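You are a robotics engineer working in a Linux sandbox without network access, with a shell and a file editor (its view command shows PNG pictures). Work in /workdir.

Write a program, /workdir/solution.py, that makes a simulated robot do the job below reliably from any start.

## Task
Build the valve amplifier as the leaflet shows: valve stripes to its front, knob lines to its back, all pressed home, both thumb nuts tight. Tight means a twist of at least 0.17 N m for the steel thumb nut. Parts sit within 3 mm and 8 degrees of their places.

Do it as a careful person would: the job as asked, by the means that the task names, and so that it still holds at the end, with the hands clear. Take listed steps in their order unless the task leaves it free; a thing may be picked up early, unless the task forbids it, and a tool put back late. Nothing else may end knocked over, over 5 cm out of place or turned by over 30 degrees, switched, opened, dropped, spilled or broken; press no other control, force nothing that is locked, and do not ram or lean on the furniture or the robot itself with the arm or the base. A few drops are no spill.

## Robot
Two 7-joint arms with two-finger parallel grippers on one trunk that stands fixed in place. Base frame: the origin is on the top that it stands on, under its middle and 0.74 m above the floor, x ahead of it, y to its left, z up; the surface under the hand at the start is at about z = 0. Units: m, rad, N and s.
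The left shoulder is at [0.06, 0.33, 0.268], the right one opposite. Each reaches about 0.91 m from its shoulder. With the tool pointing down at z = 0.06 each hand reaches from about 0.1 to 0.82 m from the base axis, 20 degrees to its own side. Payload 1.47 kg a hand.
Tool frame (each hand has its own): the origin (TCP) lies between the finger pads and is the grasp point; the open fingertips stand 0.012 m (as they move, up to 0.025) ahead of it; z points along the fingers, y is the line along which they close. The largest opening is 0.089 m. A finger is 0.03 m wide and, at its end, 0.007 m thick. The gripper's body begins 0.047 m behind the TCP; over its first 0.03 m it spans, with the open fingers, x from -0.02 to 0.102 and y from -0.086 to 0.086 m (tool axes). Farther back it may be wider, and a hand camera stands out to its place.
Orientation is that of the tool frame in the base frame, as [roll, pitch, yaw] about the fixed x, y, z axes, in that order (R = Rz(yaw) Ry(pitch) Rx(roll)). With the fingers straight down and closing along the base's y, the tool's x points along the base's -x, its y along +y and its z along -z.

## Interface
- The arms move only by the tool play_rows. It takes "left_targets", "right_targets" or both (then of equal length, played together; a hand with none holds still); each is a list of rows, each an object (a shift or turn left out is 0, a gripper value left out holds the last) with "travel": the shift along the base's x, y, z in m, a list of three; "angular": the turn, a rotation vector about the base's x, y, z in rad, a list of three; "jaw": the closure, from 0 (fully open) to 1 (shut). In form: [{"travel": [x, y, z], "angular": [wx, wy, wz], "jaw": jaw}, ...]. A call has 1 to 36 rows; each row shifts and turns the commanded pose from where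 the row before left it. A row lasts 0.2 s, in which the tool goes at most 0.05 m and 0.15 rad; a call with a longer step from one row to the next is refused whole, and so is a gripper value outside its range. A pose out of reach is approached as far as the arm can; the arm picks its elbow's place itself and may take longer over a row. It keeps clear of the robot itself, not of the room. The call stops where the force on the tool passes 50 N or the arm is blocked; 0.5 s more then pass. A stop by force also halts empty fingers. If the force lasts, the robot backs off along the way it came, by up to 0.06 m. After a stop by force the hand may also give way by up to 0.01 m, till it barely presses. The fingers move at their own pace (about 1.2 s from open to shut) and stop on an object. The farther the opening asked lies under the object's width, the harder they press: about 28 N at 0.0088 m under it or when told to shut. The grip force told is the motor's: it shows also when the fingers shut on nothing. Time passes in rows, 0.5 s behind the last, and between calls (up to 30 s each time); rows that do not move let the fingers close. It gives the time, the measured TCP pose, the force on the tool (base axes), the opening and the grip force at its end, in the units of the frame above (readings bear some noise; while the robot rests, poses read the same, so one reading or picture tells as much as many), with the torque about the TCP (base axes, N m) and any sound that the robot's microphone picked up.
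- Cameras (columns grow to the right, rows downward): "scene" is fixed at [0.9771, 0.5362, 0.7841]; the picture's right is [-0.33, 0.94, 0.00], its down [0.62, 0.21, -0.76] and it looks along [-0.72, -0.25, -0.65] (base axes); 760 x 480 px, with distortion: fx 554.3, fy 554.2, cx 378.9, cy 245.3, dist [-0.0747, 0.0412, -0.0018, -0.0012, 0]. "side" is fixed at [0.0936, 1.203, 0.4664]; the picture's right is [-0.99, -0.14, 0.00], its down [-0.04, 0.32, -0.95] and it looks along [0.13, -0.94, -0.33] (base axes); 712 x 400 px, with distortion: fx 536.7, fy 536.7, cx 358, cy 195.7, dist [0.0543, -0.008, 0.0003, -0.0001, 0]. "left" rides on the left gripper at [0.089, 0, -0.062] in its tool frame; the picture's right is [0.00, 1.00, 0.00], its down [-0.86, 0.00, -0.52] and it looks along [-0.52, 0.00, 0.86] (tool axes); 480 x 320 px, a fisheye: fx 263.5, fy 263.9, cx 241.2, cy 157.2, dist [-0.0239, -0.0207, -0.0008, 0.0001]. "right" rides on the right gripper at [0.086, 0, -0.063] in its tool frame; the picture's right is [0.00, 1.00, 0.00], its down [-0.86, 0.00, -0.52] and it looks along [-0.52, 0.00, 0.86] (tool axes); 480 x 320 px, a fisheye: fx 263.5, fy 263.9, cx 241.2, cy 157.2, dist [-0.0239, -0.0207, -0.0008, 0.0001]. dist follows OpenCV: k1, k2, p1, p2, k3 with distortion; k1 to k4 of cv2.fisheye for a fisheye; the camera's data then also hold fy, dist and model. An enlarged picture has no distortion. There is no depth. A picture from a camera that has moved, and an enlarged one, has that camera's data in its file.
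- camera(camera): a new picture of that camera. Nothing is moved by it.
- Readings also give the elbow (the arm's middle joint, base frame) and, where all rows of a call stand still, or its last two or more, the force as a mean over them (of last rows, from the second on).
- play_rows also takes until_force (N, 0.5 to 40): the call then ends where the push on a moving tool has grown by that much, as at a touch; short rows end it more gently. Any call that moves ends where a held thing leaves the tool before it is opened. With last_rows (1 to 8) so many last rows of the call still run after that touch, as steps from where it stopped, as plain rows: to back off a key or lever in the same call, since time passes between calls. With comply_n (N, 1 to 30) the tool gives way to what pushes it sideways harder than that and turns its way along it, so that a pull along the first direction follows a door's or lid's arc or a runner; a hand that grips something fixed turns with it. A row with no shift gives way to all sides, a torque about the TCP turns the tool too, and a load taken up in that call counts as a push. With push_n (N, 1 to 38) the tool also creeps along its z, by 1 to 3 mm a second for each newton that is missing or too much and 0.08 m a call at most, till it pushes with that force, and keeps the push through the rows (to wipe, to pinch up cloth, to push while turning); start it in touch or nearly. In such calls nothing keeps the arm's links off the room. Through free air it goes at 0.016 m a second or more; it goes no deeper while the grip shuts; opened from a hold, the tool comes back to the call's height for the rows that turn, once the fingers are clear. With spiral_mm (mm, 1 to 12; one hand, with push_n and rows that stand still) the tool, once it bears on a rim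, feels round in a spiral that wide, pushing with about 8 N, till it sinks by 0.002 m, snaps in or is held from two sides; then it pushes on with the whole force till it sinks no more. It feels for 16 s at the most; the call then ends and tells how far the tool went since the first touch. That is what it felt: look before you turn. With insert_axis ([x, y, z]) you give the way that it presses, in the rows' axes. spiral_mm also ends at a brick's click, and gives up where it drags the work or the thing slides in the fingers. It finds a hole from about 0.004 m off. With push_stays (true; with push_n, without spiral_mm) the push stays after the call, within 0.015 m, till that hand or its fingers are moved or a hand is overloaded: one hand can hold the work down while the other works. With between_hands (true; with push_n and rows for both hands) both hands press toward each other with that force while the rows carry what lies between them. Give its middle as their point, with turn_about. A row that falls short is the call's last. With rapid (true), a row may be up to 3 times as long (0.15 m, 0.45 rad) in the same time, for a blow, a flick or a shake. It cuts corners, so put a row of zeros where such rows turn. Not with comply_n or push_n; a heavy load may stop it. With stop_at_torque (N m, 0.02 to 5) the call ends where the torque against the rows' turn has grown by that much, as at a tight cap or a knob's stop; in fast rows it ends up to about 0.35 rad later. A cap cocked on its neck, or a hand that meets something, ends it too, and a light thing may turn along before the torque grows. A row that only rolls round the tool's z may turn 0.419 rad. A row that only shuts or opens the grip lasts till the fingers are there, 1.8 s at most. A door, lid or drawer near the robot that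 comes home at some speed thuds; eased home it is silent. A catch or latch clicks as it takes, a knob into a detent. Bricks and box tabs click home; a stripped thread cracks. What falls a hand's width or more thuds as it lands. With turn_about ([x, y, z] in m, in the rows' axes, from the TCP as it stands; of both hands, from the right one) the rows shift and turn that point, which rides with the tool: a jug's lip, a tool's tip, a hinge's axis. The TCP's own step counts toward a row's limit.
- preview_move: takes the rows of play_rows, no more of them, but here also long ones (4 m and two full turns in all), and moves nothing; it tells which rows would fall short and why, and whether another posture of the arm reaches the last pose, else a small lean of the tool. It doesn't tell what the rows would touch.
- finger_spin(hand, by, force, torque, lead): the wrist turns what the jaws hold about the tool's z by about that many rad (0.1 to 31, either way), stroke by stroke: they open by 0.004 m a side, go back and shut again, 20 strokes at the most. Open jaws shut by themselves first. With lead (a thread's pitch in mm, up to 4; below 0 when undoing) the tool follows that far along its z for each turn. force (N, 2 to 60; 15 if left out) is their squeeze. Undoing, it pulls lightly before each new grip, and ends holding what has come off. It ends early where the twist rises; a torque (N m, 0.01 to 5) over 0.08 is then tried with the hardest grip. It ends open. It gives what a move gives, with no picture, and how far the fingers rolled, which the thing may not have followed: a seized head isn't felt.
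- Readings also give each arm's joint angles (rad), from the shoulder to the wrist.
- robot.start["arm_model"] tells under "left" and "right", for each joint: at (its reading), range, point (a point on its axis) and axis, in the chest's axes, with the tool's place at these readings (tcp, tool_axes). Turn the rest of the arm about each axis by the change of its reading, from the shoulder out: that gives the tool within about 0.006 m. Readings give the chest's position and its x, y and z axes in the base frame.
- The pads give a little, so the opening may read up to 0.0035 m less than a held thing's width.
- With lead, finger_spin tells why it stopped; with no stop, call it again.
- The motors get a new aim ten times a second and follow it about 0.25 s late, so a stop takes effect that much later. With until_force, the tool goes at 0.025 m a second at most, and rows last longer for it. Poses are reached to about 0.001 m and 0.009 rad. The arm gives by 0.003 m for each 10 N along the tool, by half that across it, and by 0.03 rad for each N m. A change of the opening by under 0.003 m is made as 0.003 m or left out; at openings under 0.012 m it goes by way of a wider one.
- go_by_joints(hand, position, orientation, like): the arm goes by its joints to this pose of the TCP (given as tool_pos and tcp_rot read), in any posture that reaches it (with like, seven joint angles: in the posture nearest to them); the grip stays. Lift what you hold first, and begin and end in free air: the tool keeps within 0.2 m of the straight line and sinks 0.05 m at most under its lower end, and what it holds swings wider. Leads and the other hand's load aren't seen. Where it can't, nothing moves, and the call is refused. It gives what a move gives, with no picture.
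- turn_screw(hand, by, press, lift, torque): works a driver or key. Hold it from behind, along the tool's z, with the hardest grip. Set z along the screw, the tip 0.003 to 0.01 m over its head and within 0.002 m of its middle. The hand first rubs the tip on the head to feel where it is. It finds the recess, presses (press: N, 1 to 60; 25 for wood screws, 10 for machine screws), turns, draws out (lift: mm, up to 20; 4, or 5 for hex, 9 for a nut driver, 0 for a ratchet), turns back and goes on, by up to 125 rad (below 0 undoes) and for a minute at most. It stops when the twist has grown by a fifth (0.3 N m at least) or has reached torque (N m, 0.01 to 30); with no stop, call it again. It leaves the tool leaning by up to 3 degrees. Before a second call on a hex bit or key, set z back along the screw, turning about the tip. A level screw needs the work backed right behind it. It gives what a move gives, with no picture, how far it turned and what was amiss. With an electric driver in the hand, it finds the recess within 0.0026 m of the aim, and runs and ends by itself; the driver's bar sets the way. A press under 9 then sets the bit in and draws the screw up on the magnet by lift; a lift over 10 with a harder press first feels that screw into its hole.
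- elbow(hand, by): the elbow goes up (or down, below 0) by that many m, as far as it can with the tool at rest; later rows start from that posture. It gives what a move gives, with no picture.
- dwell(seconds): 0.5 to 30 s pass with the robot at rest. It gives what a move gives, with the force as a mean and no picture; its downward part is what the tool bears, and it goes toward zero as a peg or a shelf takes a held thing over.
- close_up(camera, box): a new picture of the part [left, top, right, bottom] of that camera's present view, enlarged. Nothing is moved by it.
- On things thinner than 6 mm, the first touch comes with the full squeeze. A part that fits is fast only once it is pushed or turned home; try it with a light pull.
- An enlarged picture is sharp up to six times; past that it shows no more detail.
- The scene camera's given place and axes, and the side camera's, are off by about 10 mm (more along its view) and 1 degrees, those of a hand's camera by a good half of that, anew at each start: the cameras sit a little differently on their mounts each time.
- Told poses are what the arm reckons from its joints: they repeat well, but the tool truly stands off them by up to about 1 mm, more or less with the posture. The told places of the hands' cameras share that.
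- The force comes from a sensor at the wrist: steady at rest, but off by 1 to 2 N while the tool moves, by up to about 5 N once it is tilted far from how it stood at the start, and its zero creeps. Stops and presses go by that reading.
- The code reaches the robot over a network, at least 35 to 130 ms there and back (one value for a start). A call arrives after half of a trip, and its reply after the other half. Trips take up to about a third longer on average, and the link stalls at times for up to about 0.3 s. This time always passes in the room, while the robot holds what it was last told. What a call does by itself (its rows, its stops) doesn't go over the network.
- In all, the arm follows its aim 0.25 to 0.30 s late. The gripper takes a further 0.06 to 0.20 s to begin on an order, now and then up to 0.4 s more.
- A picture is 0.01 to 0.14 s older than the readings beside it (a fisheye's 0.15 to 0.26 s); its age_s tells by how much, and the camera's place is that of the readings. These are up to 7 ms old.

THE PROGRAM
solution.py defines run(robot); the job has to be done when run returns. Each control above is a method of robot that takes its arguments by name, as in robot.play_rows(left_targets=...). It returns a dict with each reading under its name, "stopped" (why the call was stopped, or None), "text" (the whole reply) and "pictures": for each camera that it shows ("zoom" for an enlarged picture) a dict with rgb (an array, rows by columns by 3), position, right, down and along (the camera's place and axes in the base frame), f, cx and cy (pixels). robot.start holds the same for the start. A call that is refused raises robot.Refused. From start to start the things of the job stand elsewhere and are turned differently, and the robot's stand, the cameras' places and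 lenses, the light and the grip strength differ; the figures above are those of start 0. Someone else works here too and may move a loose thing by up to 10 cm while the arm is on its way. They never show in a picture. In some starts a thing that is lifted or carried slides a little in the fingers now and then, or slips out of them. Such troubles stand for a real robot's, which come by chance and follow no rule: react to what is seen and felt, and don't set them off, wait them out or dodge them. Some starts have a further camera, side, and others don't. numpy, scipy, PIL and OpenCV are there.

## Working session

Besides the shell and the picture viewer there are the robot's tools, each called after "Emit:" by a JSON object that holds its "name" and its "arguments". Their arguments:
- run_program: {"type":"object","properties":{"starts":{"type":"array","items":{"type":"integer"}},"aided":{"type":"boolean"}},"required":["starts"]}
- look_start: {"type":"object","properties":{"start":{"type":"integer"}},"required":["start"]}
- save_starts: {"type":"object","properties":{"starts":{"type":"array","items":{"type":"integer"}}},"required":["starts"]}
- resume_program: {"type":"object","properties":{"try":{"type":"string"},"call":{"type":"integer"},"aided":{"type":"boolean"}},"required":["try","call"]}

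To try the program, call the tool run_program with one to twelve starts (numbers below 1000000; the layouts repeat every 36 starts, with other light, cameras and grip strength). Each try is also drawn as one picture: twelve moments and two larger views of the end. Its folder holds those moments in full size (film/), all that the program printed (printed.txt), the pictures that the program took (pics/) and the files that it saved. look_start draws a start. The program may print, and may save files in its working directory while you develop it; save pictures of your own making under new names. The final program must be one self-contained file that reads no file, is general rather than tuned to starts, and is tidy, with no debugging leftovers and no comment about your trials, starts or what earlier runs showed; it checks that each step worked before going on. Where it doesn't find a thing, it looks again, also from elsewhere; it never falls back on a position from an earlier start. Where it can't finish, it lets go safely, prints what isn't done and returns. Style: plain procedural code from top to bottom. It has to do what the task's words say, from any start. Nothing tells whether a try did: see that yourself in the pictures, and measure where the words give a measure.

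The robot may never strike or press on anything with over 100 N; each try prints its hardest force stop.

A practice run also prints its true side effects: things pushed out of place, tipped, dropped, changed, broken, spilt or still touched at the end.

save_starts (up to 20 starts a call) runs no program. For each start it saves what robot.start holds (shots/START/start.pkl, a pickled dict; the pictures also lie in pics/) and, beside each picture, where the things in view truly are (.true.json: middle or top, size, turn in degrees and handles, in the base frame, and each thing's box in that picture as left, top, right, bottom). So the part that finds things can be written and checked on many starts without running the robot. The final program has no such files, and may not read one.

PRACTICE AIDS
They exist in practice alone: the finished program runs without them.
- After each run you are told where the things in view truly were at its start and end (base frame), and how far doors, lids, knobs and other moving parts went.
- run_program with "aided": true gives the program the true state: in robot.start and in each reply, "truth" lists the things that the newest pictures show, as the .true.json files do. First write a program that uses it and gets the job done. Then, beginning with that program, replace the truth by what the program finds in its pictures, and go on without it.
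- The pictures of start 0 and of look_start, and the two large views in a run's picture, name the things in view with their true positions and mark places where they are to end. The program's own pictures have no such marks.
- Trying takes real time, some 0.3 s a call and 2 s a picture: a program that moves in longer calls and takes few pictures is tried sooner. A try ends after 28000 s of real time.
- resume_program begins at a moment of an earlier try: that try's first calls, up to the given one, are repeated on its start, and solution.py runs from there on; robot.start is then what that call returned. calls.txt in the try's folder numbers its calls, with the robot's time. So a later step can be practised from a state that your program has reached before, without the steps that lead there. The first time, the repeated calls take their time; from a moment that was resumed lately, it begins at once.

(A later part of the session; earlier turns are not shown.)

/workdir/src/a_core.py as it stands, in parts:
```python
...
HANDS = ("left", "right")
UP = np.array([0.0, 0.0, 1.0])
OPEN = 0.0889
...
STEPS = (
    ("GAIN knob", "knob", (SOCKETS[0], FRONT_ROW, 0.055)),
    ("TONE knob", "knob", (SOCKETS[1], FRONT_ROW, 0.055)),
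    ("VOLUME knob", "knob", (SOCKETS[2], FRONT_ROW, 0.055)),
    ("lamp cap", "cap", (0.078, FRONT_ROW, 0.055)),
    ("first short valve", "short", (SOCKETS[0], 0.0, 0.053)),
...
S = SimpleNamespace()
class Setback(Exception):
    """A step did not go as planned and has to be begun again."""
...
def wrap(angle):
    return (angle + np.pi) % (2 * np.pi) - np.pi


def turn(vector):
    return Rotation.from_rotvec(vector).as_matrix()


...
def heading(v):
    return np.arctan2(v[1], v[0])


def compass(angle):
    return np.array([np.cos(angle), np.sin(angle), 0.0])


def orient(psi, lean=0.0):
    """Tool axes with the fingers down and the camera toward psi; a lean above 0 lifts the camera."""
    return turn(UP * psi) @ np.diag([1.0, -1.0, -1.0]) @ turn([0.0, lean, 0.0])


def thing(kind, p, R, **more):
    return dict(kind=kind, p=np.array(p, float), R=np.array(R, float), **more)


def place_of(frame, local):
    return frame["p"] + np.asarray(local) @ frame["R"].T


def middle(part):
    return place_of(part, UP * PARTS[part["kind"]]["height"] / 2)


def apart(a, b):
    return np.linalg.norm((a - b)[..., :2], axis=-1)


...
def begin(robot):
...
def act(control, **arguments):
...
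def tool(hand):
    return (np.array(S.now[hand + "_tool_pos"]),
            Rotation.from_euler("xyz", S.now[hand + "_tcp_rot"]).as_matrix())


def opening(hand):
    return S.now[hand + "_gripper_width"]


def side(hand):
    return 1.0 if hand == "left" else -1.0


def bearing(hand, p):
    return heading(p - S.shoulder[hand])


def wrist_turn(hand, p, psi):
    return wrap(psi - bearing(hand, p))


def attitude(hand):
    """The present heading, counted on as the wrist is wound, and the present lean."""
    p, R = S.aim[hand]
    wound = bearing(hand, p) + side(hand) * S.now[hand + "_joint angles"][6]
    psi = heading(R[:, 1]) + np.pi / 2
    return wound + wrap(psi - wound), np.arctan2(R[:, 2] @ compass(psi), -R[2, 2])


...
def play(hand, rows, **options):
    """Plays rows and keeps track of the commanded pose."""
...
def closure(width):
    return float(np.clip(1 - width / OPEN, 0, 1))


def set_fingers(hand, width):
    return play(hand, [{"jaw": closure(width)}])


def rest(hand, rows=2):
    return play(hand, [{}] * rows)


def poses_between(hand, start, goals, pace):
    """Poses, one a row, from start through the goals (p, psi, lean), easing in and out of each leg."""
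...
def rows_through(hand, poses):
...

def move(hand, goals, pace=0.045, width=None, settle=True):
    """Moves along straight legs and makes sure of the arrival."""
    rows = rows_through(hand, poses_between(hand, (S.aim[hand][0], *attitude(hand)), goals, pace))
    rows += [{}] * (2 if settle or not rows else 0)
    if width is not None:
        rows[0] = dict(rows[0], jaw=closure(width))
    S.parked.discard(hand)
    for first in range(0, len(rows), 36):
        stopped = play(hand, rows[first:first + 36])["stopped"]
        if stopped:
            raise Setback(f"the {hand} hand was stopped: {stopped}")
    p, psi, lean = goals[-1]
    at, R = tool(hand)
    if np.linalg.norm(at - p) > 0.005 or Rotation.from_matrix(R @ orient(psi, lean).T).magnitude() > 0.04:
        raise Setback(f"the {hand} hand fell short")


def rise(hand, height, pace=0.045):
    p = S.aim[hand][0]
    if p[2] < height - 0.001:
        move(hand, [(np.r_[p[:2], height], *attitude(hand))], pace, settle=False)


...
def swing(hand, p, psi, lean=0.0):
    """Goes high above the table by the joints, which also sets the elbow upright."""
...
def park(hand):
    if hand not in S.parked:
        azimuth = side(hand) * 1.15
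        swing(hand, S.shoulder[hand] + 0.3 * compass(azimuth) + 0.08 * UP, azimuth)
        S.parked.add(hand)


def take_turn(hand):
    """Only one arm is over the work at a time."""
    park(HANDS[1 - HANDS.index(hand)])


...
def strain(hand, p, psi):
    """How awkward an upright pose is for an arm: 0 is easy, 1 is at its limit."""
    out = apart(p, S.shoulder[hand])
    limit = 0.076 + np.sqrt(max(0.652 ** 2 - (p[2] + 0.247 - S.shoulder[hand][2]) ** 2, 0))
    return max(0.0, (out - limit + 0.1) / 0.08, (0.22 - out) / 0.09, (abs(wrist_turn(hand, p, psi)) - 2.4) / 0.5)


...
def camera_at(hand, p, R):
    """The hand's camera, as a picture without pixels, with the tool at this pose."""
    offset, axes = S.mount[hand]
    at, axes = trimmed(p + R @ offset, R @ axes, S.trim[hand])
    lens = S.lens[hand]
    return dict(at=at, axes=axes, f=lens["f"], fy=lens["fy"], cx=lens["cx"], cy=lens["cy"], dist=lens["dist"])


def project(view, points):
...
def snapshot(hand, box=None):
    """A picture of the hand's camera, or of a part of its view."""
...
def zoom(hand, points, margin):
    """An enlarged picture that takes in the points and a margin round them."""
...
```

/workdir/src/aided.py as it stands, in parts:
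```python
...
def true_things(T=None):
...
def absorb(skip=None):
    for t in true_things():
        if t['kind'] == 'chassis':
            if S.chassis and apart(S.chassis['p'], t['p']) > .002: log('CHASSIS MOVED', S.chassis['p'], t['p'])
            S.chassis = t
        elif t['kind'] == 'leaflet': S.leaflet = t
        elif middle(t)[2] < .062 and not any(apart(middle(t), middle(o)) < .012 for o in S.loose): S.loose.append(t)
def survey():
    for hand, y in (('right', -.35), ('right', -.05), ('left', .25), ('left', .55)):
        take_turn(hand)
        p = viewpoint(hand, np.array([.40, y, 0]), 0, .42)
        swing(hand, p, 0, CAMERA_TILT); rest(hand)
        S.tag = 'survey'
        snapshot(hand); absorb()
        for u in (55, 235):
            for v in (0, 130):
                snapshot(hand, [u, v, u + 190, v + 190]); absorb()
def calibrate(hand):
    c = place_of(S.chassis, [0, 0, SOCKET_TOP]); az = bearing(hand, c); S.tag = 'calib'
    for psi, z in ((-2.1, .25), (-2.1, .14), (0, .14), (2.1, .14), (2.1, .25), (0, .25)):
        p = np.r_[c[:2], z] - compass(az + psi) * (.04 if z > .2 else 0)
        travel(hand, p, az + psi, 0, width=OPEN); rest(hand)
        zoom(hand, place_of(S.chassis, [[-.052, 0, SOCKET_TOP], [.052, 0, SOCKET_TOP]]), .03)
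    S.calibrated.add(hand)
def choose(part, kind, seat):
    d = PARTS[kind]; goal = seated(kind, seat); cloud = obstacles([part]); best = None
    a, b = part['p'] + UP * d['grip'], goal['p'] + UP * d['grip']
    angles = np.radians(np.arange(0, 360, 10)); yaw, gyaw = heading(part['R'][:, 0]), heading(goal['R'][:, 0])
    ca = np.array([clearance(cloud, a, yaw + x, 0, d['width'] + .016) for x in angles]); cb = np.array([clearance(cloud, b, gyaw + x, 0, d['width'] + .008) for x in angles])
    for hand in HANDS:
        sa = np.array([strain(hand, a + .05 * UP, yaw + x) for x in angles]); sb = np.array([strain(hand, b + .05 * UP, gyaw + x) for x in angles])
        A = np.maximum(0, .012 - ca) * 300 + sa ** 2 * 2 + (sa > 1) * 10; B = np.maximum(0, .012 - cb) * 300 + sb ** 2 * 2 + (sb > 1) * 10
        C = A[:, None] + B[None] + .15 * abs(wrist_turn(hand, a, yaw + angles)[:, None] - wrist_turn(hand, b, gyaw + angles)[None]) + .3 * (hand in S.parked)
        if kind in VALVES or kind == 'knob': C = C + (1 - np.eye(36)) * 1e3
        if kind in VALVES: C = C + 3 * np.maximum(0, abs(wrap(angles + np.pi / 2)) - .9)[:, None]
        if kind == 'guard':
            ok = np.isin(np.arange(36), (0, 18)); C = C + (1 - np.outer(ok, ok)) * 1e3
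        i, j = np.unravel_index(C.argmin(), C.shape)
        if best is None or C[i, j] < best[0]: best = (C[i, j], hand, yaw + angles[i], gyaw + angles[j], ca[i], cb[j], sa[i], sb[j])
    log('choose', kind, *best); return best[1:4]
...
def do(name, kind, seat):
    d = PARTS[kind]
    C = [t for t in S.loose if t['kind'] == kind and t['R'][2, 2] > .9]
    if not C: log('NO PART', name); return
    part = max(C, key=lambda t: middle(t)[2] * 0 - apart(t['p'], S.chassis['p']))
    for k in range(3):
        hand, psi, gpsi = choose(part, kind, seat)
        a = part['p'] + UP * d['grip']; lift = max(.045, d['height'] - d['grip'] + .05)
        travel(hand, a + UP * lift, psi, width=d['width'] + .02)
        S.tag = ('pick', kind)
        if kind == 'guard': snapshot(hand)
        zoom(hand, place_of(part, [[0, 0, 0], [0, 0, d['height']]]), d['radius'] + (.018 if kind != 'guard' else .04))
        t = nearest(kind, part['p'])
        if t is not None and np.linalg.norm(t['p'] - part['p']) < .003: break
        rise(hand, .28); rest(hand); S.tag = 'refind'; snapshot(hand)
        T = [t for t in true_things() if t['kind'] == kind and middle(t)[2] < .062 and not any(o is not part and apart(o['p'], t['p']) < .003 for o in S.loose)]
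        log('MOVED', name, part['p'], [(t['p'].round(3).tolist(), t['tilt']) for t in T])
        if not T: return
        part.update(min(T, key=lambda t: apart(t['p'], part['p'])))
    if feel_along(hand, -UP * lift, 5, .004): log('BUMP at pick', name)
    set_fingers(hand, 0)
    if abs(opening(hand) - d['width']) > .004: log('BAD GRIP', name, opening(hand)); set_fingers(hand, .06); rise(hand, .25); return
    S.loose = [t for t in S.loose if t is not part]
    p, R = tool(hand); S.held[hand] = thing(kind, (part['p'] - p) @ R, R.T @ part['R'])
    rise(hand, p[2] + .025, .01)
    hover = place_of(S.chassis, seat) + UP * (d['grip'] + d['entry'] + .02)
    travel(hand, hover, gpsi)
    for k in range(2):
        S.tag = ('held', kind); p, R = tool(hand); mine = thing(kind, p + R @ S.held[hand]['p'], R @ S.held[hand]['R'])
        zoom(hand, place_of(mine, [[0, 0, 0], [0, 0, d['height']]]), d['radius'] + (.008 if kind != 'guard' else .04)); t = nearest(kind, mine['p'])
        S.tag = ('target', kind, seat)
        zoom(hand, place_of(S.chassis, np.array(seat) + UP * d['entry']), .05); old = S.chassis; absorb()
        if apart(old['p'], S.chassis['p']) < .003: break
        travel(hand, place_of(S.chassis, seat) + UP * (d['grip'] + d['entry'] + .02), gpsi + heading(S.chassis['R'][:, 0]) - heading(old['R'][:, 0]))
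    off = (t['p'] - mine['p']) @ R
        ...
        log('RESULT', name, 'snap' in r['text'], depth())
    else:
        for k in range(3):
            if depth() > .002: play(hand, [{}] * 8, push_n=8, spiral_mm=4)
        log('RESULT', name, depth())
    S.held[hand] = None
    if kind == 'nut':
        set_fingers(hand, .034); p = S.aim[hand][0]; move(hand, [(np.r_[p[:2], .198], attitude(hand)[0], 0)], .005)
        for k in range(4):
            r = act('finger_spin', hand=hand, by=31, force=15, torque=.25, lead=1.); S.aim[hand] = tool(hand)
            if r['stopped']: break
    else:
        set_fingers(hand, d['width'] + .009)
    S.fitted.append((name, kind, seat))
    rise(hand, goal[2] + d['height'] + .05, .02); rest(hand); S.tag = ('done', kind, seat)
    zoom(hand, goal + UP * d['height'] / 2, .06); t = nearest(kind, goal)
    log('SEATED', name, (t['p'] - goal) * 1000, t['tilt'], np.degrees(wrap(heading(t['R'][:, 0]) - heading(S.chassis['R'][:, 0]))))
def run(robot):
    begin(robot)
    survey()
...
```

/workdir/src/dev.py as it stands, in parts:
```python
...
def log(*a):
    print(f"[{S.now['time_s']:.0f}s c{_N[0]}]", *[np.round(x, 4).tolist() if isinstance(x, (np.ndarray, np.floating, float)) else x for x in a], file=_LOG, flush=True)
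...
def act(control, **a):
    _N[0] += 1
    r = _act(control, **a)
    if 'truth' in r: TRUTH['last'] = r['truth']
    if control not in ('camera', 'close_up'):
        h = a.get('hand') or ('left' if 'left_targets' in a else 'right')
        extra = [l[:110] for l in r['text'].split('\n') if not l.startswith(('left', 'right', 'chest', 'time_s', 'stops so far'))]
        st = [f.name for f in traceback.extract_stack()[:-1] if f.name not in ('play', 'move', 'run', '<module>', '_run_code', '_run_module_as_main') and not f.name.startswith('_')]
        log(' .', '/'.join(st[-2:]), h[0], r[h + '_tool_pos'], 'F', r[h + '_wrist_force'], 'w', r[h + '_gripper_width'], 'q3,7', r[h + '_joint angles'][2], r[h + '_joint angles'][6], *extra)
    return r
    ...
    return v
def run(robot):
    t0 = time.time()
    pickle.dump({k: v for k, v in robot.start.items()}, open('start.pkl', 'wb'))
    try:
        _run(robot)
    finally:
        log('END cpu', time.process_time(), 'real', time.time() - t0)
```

View /workdir/v/a.png

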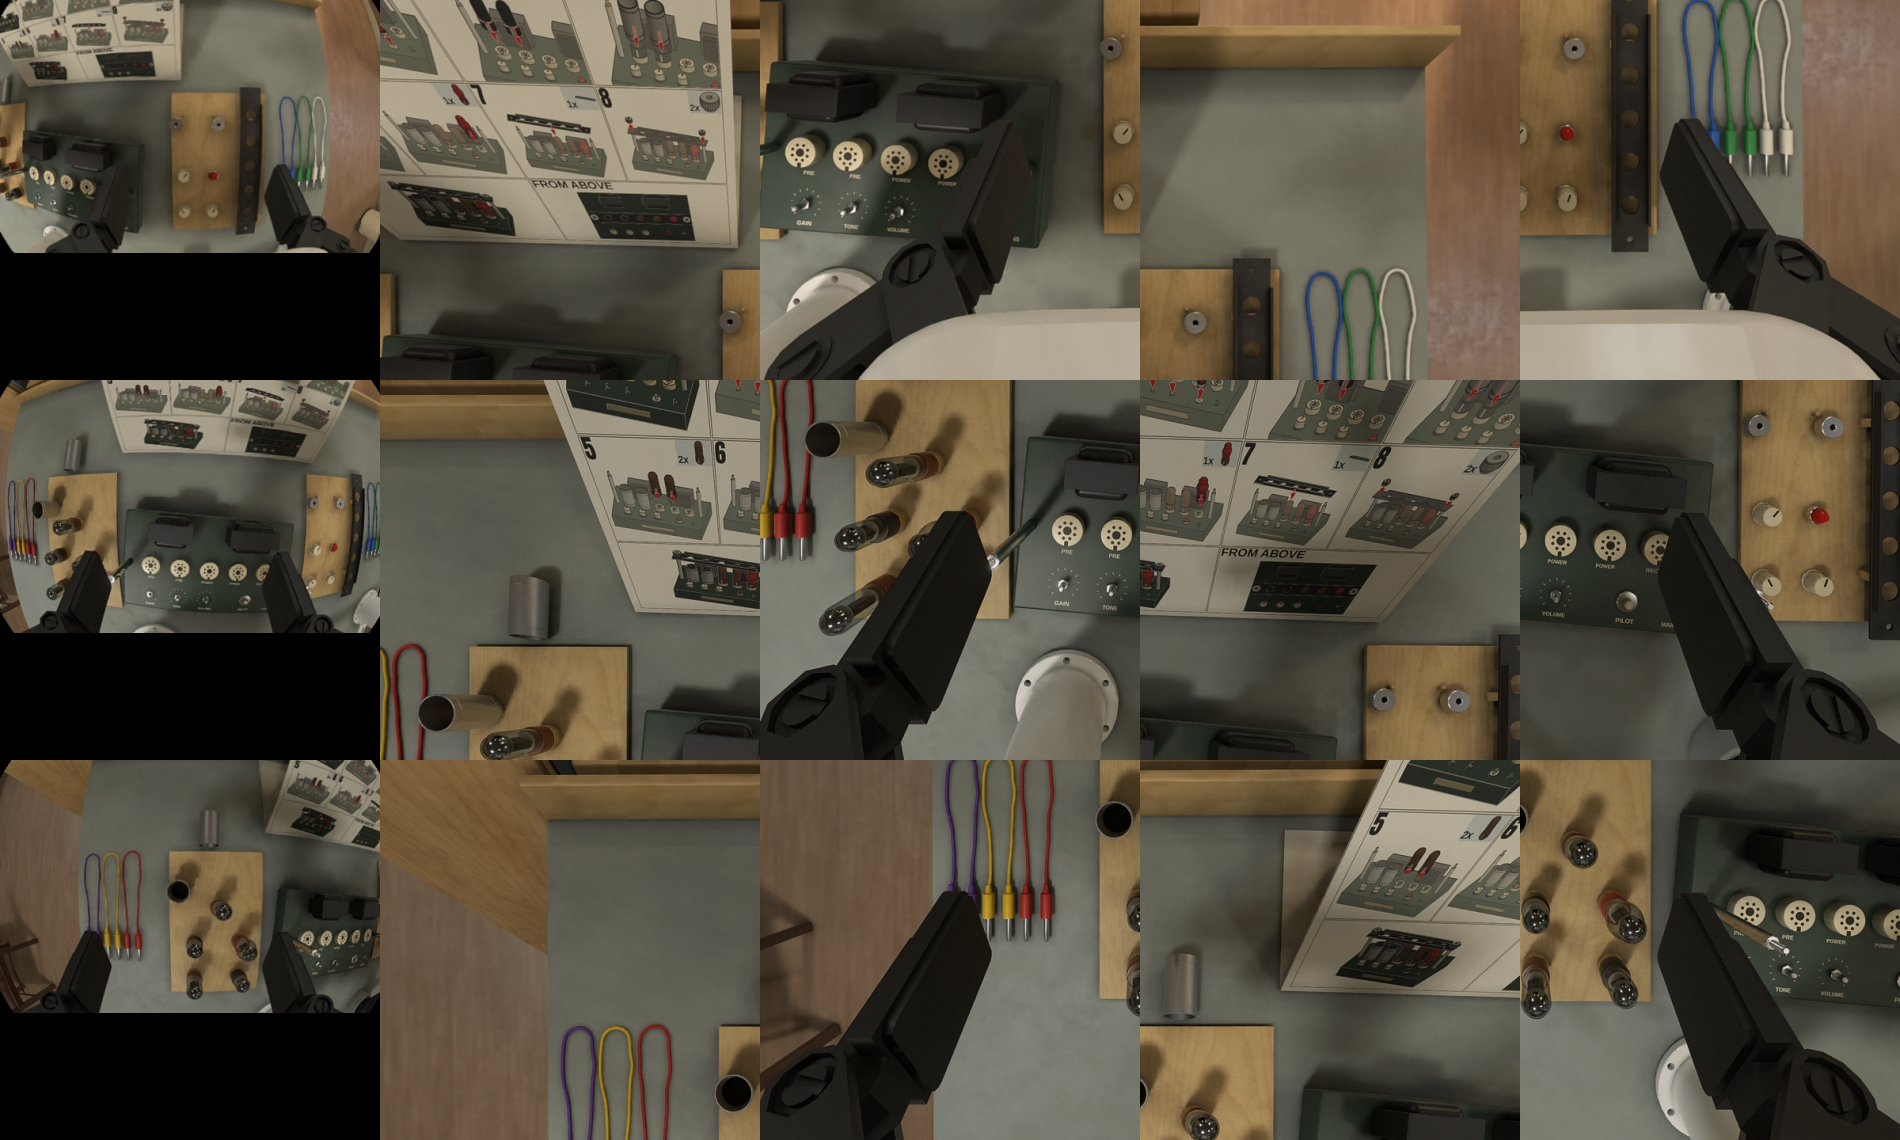

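```bash
cd /workdir; python3 - <<'EOF'
import re
s=open('src/a_core.py').read()
old=s[s.index('def move(hand'):s.index('def rise(hand')]
new='''def move(hand, goals, pace=0.045, width=None, settle=True):
    """Moves along straight legs and makes sure of the arrival."""
    S.parked.discard(hand)
    p, psi, lean = goals[-1]
    for _ in range(2):
        rows = rows_through(hand, poses_between(hand, (S.aim[hand][0], *attitude(hand)), goals, pace))
        rows += [{}] * (2 if settle or not rows else 0)
        if width is not None:
            rows[0] = dict(rows[0], jaw=closure(width))
        for first in range(0, len(rows), 36):
            reply = play(hand, rows[first:first + 36])
            if reply["stopped"] or "out of reach" in reply["text"]:
                raise Setback(f"the {hand} hand could not go on: {reply['stopped'] or 'out of reach'}")
        at, R = tool(hand)
        if np.linalg.norm(at - p) < 0.003 and Rotation.from_matrix(R @ orient(psi, lean).T).magnitude() < 0.03:
            return
        goals = goals[-1:]
    raise Setback(f"the {hand} hand fell short")


'''
s=s.replace(old,new)
s=s.replace('''        azimuth = side(hand) * 1.15
        swing(hand, S.shoulder[hand] + 0.3 * compass(azimuth) + 0.08 * UP, azimuth)''','''        azimuth = side(hand) * 1.45
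        swing(hand, S.shoulder[hand] + 0.4 * compass(azimuth) + 0.06 * UP, azimuth)''')
s=s.replace('''    park(HANDS[1 - HANDS.index(hand)])''','''    park(other(hand))''')
s=s.replace('''def bearing(hand, p):''','''def other(hand):
    return HANDS[1 - HANDS.index(hand)]


def bearing(hand, p):''')
s=s.replace('''    return max(0.0, (out - limit + 0.1) / 0.08, (0.22 - out) / 0.09, (abs(wrist_turn(hand, p, psi)) - 2.4) / 0.5)''','''    return max(0.0, (out - limit + 0.1) / 0.08, (0.22 - out) / 0.09, (abs(wrist_turn(hand, p, psi)) - 2.4) / 0.5,
               (0.33 - apart(p, S.shoulder[other(hand)])) / 0.08)''')
open('src/a_core.py','w').write(s)

s=open('src/dev.py').read()
s=s.replace("""if not l.startswith(('left', 'right', 'chest', 'time_s', 'stops so far'))]""","""if not l.startswith(('left_', 'right_', 'chest', 'time_s', 'stops so far')) and 'joints allow' not in l]""").replace('l[:110]','l[:170]')
open('src/dev.py','w').write(s)

s=open('src/aided.py').read()
old=s[s.index('def survey():'):s.index('def calibrate')]
new='''def scan(hand, centre, psi, zooms=True):
    take_turn(hand); lean = .32
    R = orient(psi, lean); p = np.r_[centre[:2], .45] - R @ S.mount[hand][0]
    if hand in S.parked or S.aim[hand][0][2] < .3 or apart(S.aim[hand][0], p) > .3 or abs(wrap(attitude(hand)[0] - psi)) > 1: swing(hand, p, psi, lean)
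    move(hand, [(p, psi, lean)], width=0.)
    if opening(hand) > .005: set_fingers(hand, 0)
    S.tag = 'survey'; snapshot(hand); absorb(); T = true_things()
    for u in (55, 225): snapshot(hand, [u, 0, u + 200, 200]); absorb()
    view = camera_at(hand, *tool(hand))
    for t in T if zooms else ():
        if t['kind'] in ('leaflet',): continue
        c = middle(t) if t['kind'] != 'chassis' else place_of(t, UP * .065); uv = project(view, c)
        if 70 < uv[0] < 410 and 12 < uv[1] < 190:
            S.tag = ('near', t['kind'], c)
            if t['kind'] == 'chassis': zoom(hand, place_of(t, [[-.12, 0, .065], [.12, 0, .065]]), .02)
            elif t['kind'] == 'guard': zoom(hand, place_of(t, [[-.16, 0, 0], [.16, 0, 0]]), .03)
            else: zoom(hand, c + np.random.randn(3) * .004, .06)
def survey():
    for y in (.7, .5, .3, .1, -.1): scan('left', np.array([.38, y, 0]), np.pi / 2 if y > .2 else -np.pi / 2)
    if S.chassis['p'][1] < .1:
        for y in (-.3, -.5): scan('right', np.array([.38, y, 0]), -np.pi / 2)
'''
s=s.replace(old,new)
s=s.replace("""    if not C: log('NO PART', name); return
""","""    if not C: log('NO PART', name); return True
""")
s=s.replace("""        rise(hand, .28); rest(hand); S.tag = 'refind'; snapshot(hand)
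""","""        scan(hand, part['p'], np.pi / 2 if bearing(hand, part['p']) > 0 else -np.pi / 2, False); S.tag = 'refind'; snapshot(hand)
""")
s=s.replace("""        if not T: return
        part.update(min(T, key=lambda t: apart(t['p'], part['p'])))""","""        S.loose = [o for o in S.loose if o is not part]
        if not T: return
        new = min(T, key=lambda t: apart(t['p'], part['p'])); S.loose = [o for o in S.loose if apart(o['p'], new['p']) > .012] + [new]; part = new""")
s=s.replace("""    rise(hand, p[2] + .025, .01)
""","""    rise(hand, p[2] + .025, .01)
    if S.now['stopped']: log('LIFT STOP', S.now['stopped'])
""")
s=s.replace("""        for k in range(4):
            r = act('finger_spin'""","""        for k in range(0):
            r = act('finger_spin'""")
s=s.replace("""np.degrees(wrap(heading(t['R'][:, 0]) - heading(S.chassis['R'][:, 0]))))
def run""","""np.degrees(wrap(heading(t['R'][:, 0]) - heading(S.chassis['R'][:, 0]))))
    return True
def run""")
old=s[s.index('def run(robot):'):]
new='''def run(robot):
    begin(robot)
    survey()
    if S.leaflet is None: S.leaflet = thing('leaflet', [S.chassis['p'][0] + .21, S.chassis['p'][1], 0], turn(-UP * np.pi / 2))
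    for hand in ('left', 'right') if S.chassis['p'][1] < .1 else ('left',):
        try: calibrate(hand)
        except Setback as e: log('SETBACK calib', e)
    for step in STEPS:
        for attempt in range(2):
            try:
                if do(*step): break
            except Setback as e:
                log('SETBACK', step[0], e)
                for hand in HANDS:
                    if hand not in S.parked:
                        try:
                            S.tag = 'setback'; snapshot(hand); log('TRUTH', opening(hand), [(t['kind'], middle(t).round(3).tolist(), t['tilt']) for t in true_things() if t['kind'] == step[1]])
                            S.held[hand] = None; p = S.aim[hand][0]; set_fingers(hand, min(OPEN, opening(hand) + .02)); rise(hand, .3)
                            scan(hand, np.r_[.35, p[1], 0], np.pi / 2 if bearing(hand, p) > 0 else -np.pi / 2, False); S.tag = 'dropped'; snapshot(hand)
                            T = [t for t in true_things() if t['kind'] == step[1]]
                            log('AFTER', [(t['kind'], middle(t).round(3).tolist(), t['tilt']) for t in T])
                            for t in T: S.tag = ('near', t['kind'], middle(t)); zoom(hand, middle(t), .06)
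                        except Setback as e: log('SETBACK in handler', e); return
    for hand in HANDS: park(hand)
'''
s=s.replace(old,new)
s=s.replace("+ .3 * (hand in S.parked)","+ .3 * (hand in S.parked) + 3 * (hand not in S.calibrated)")
open('src/aided.py','w').write(s)
EOF
cat src/a_core.py src/aided.py src/dev.py > solution.py; python3 -c "import ast;ast.parse(open('/workdir/solution.py').read())"
```

```text
(no output)
```

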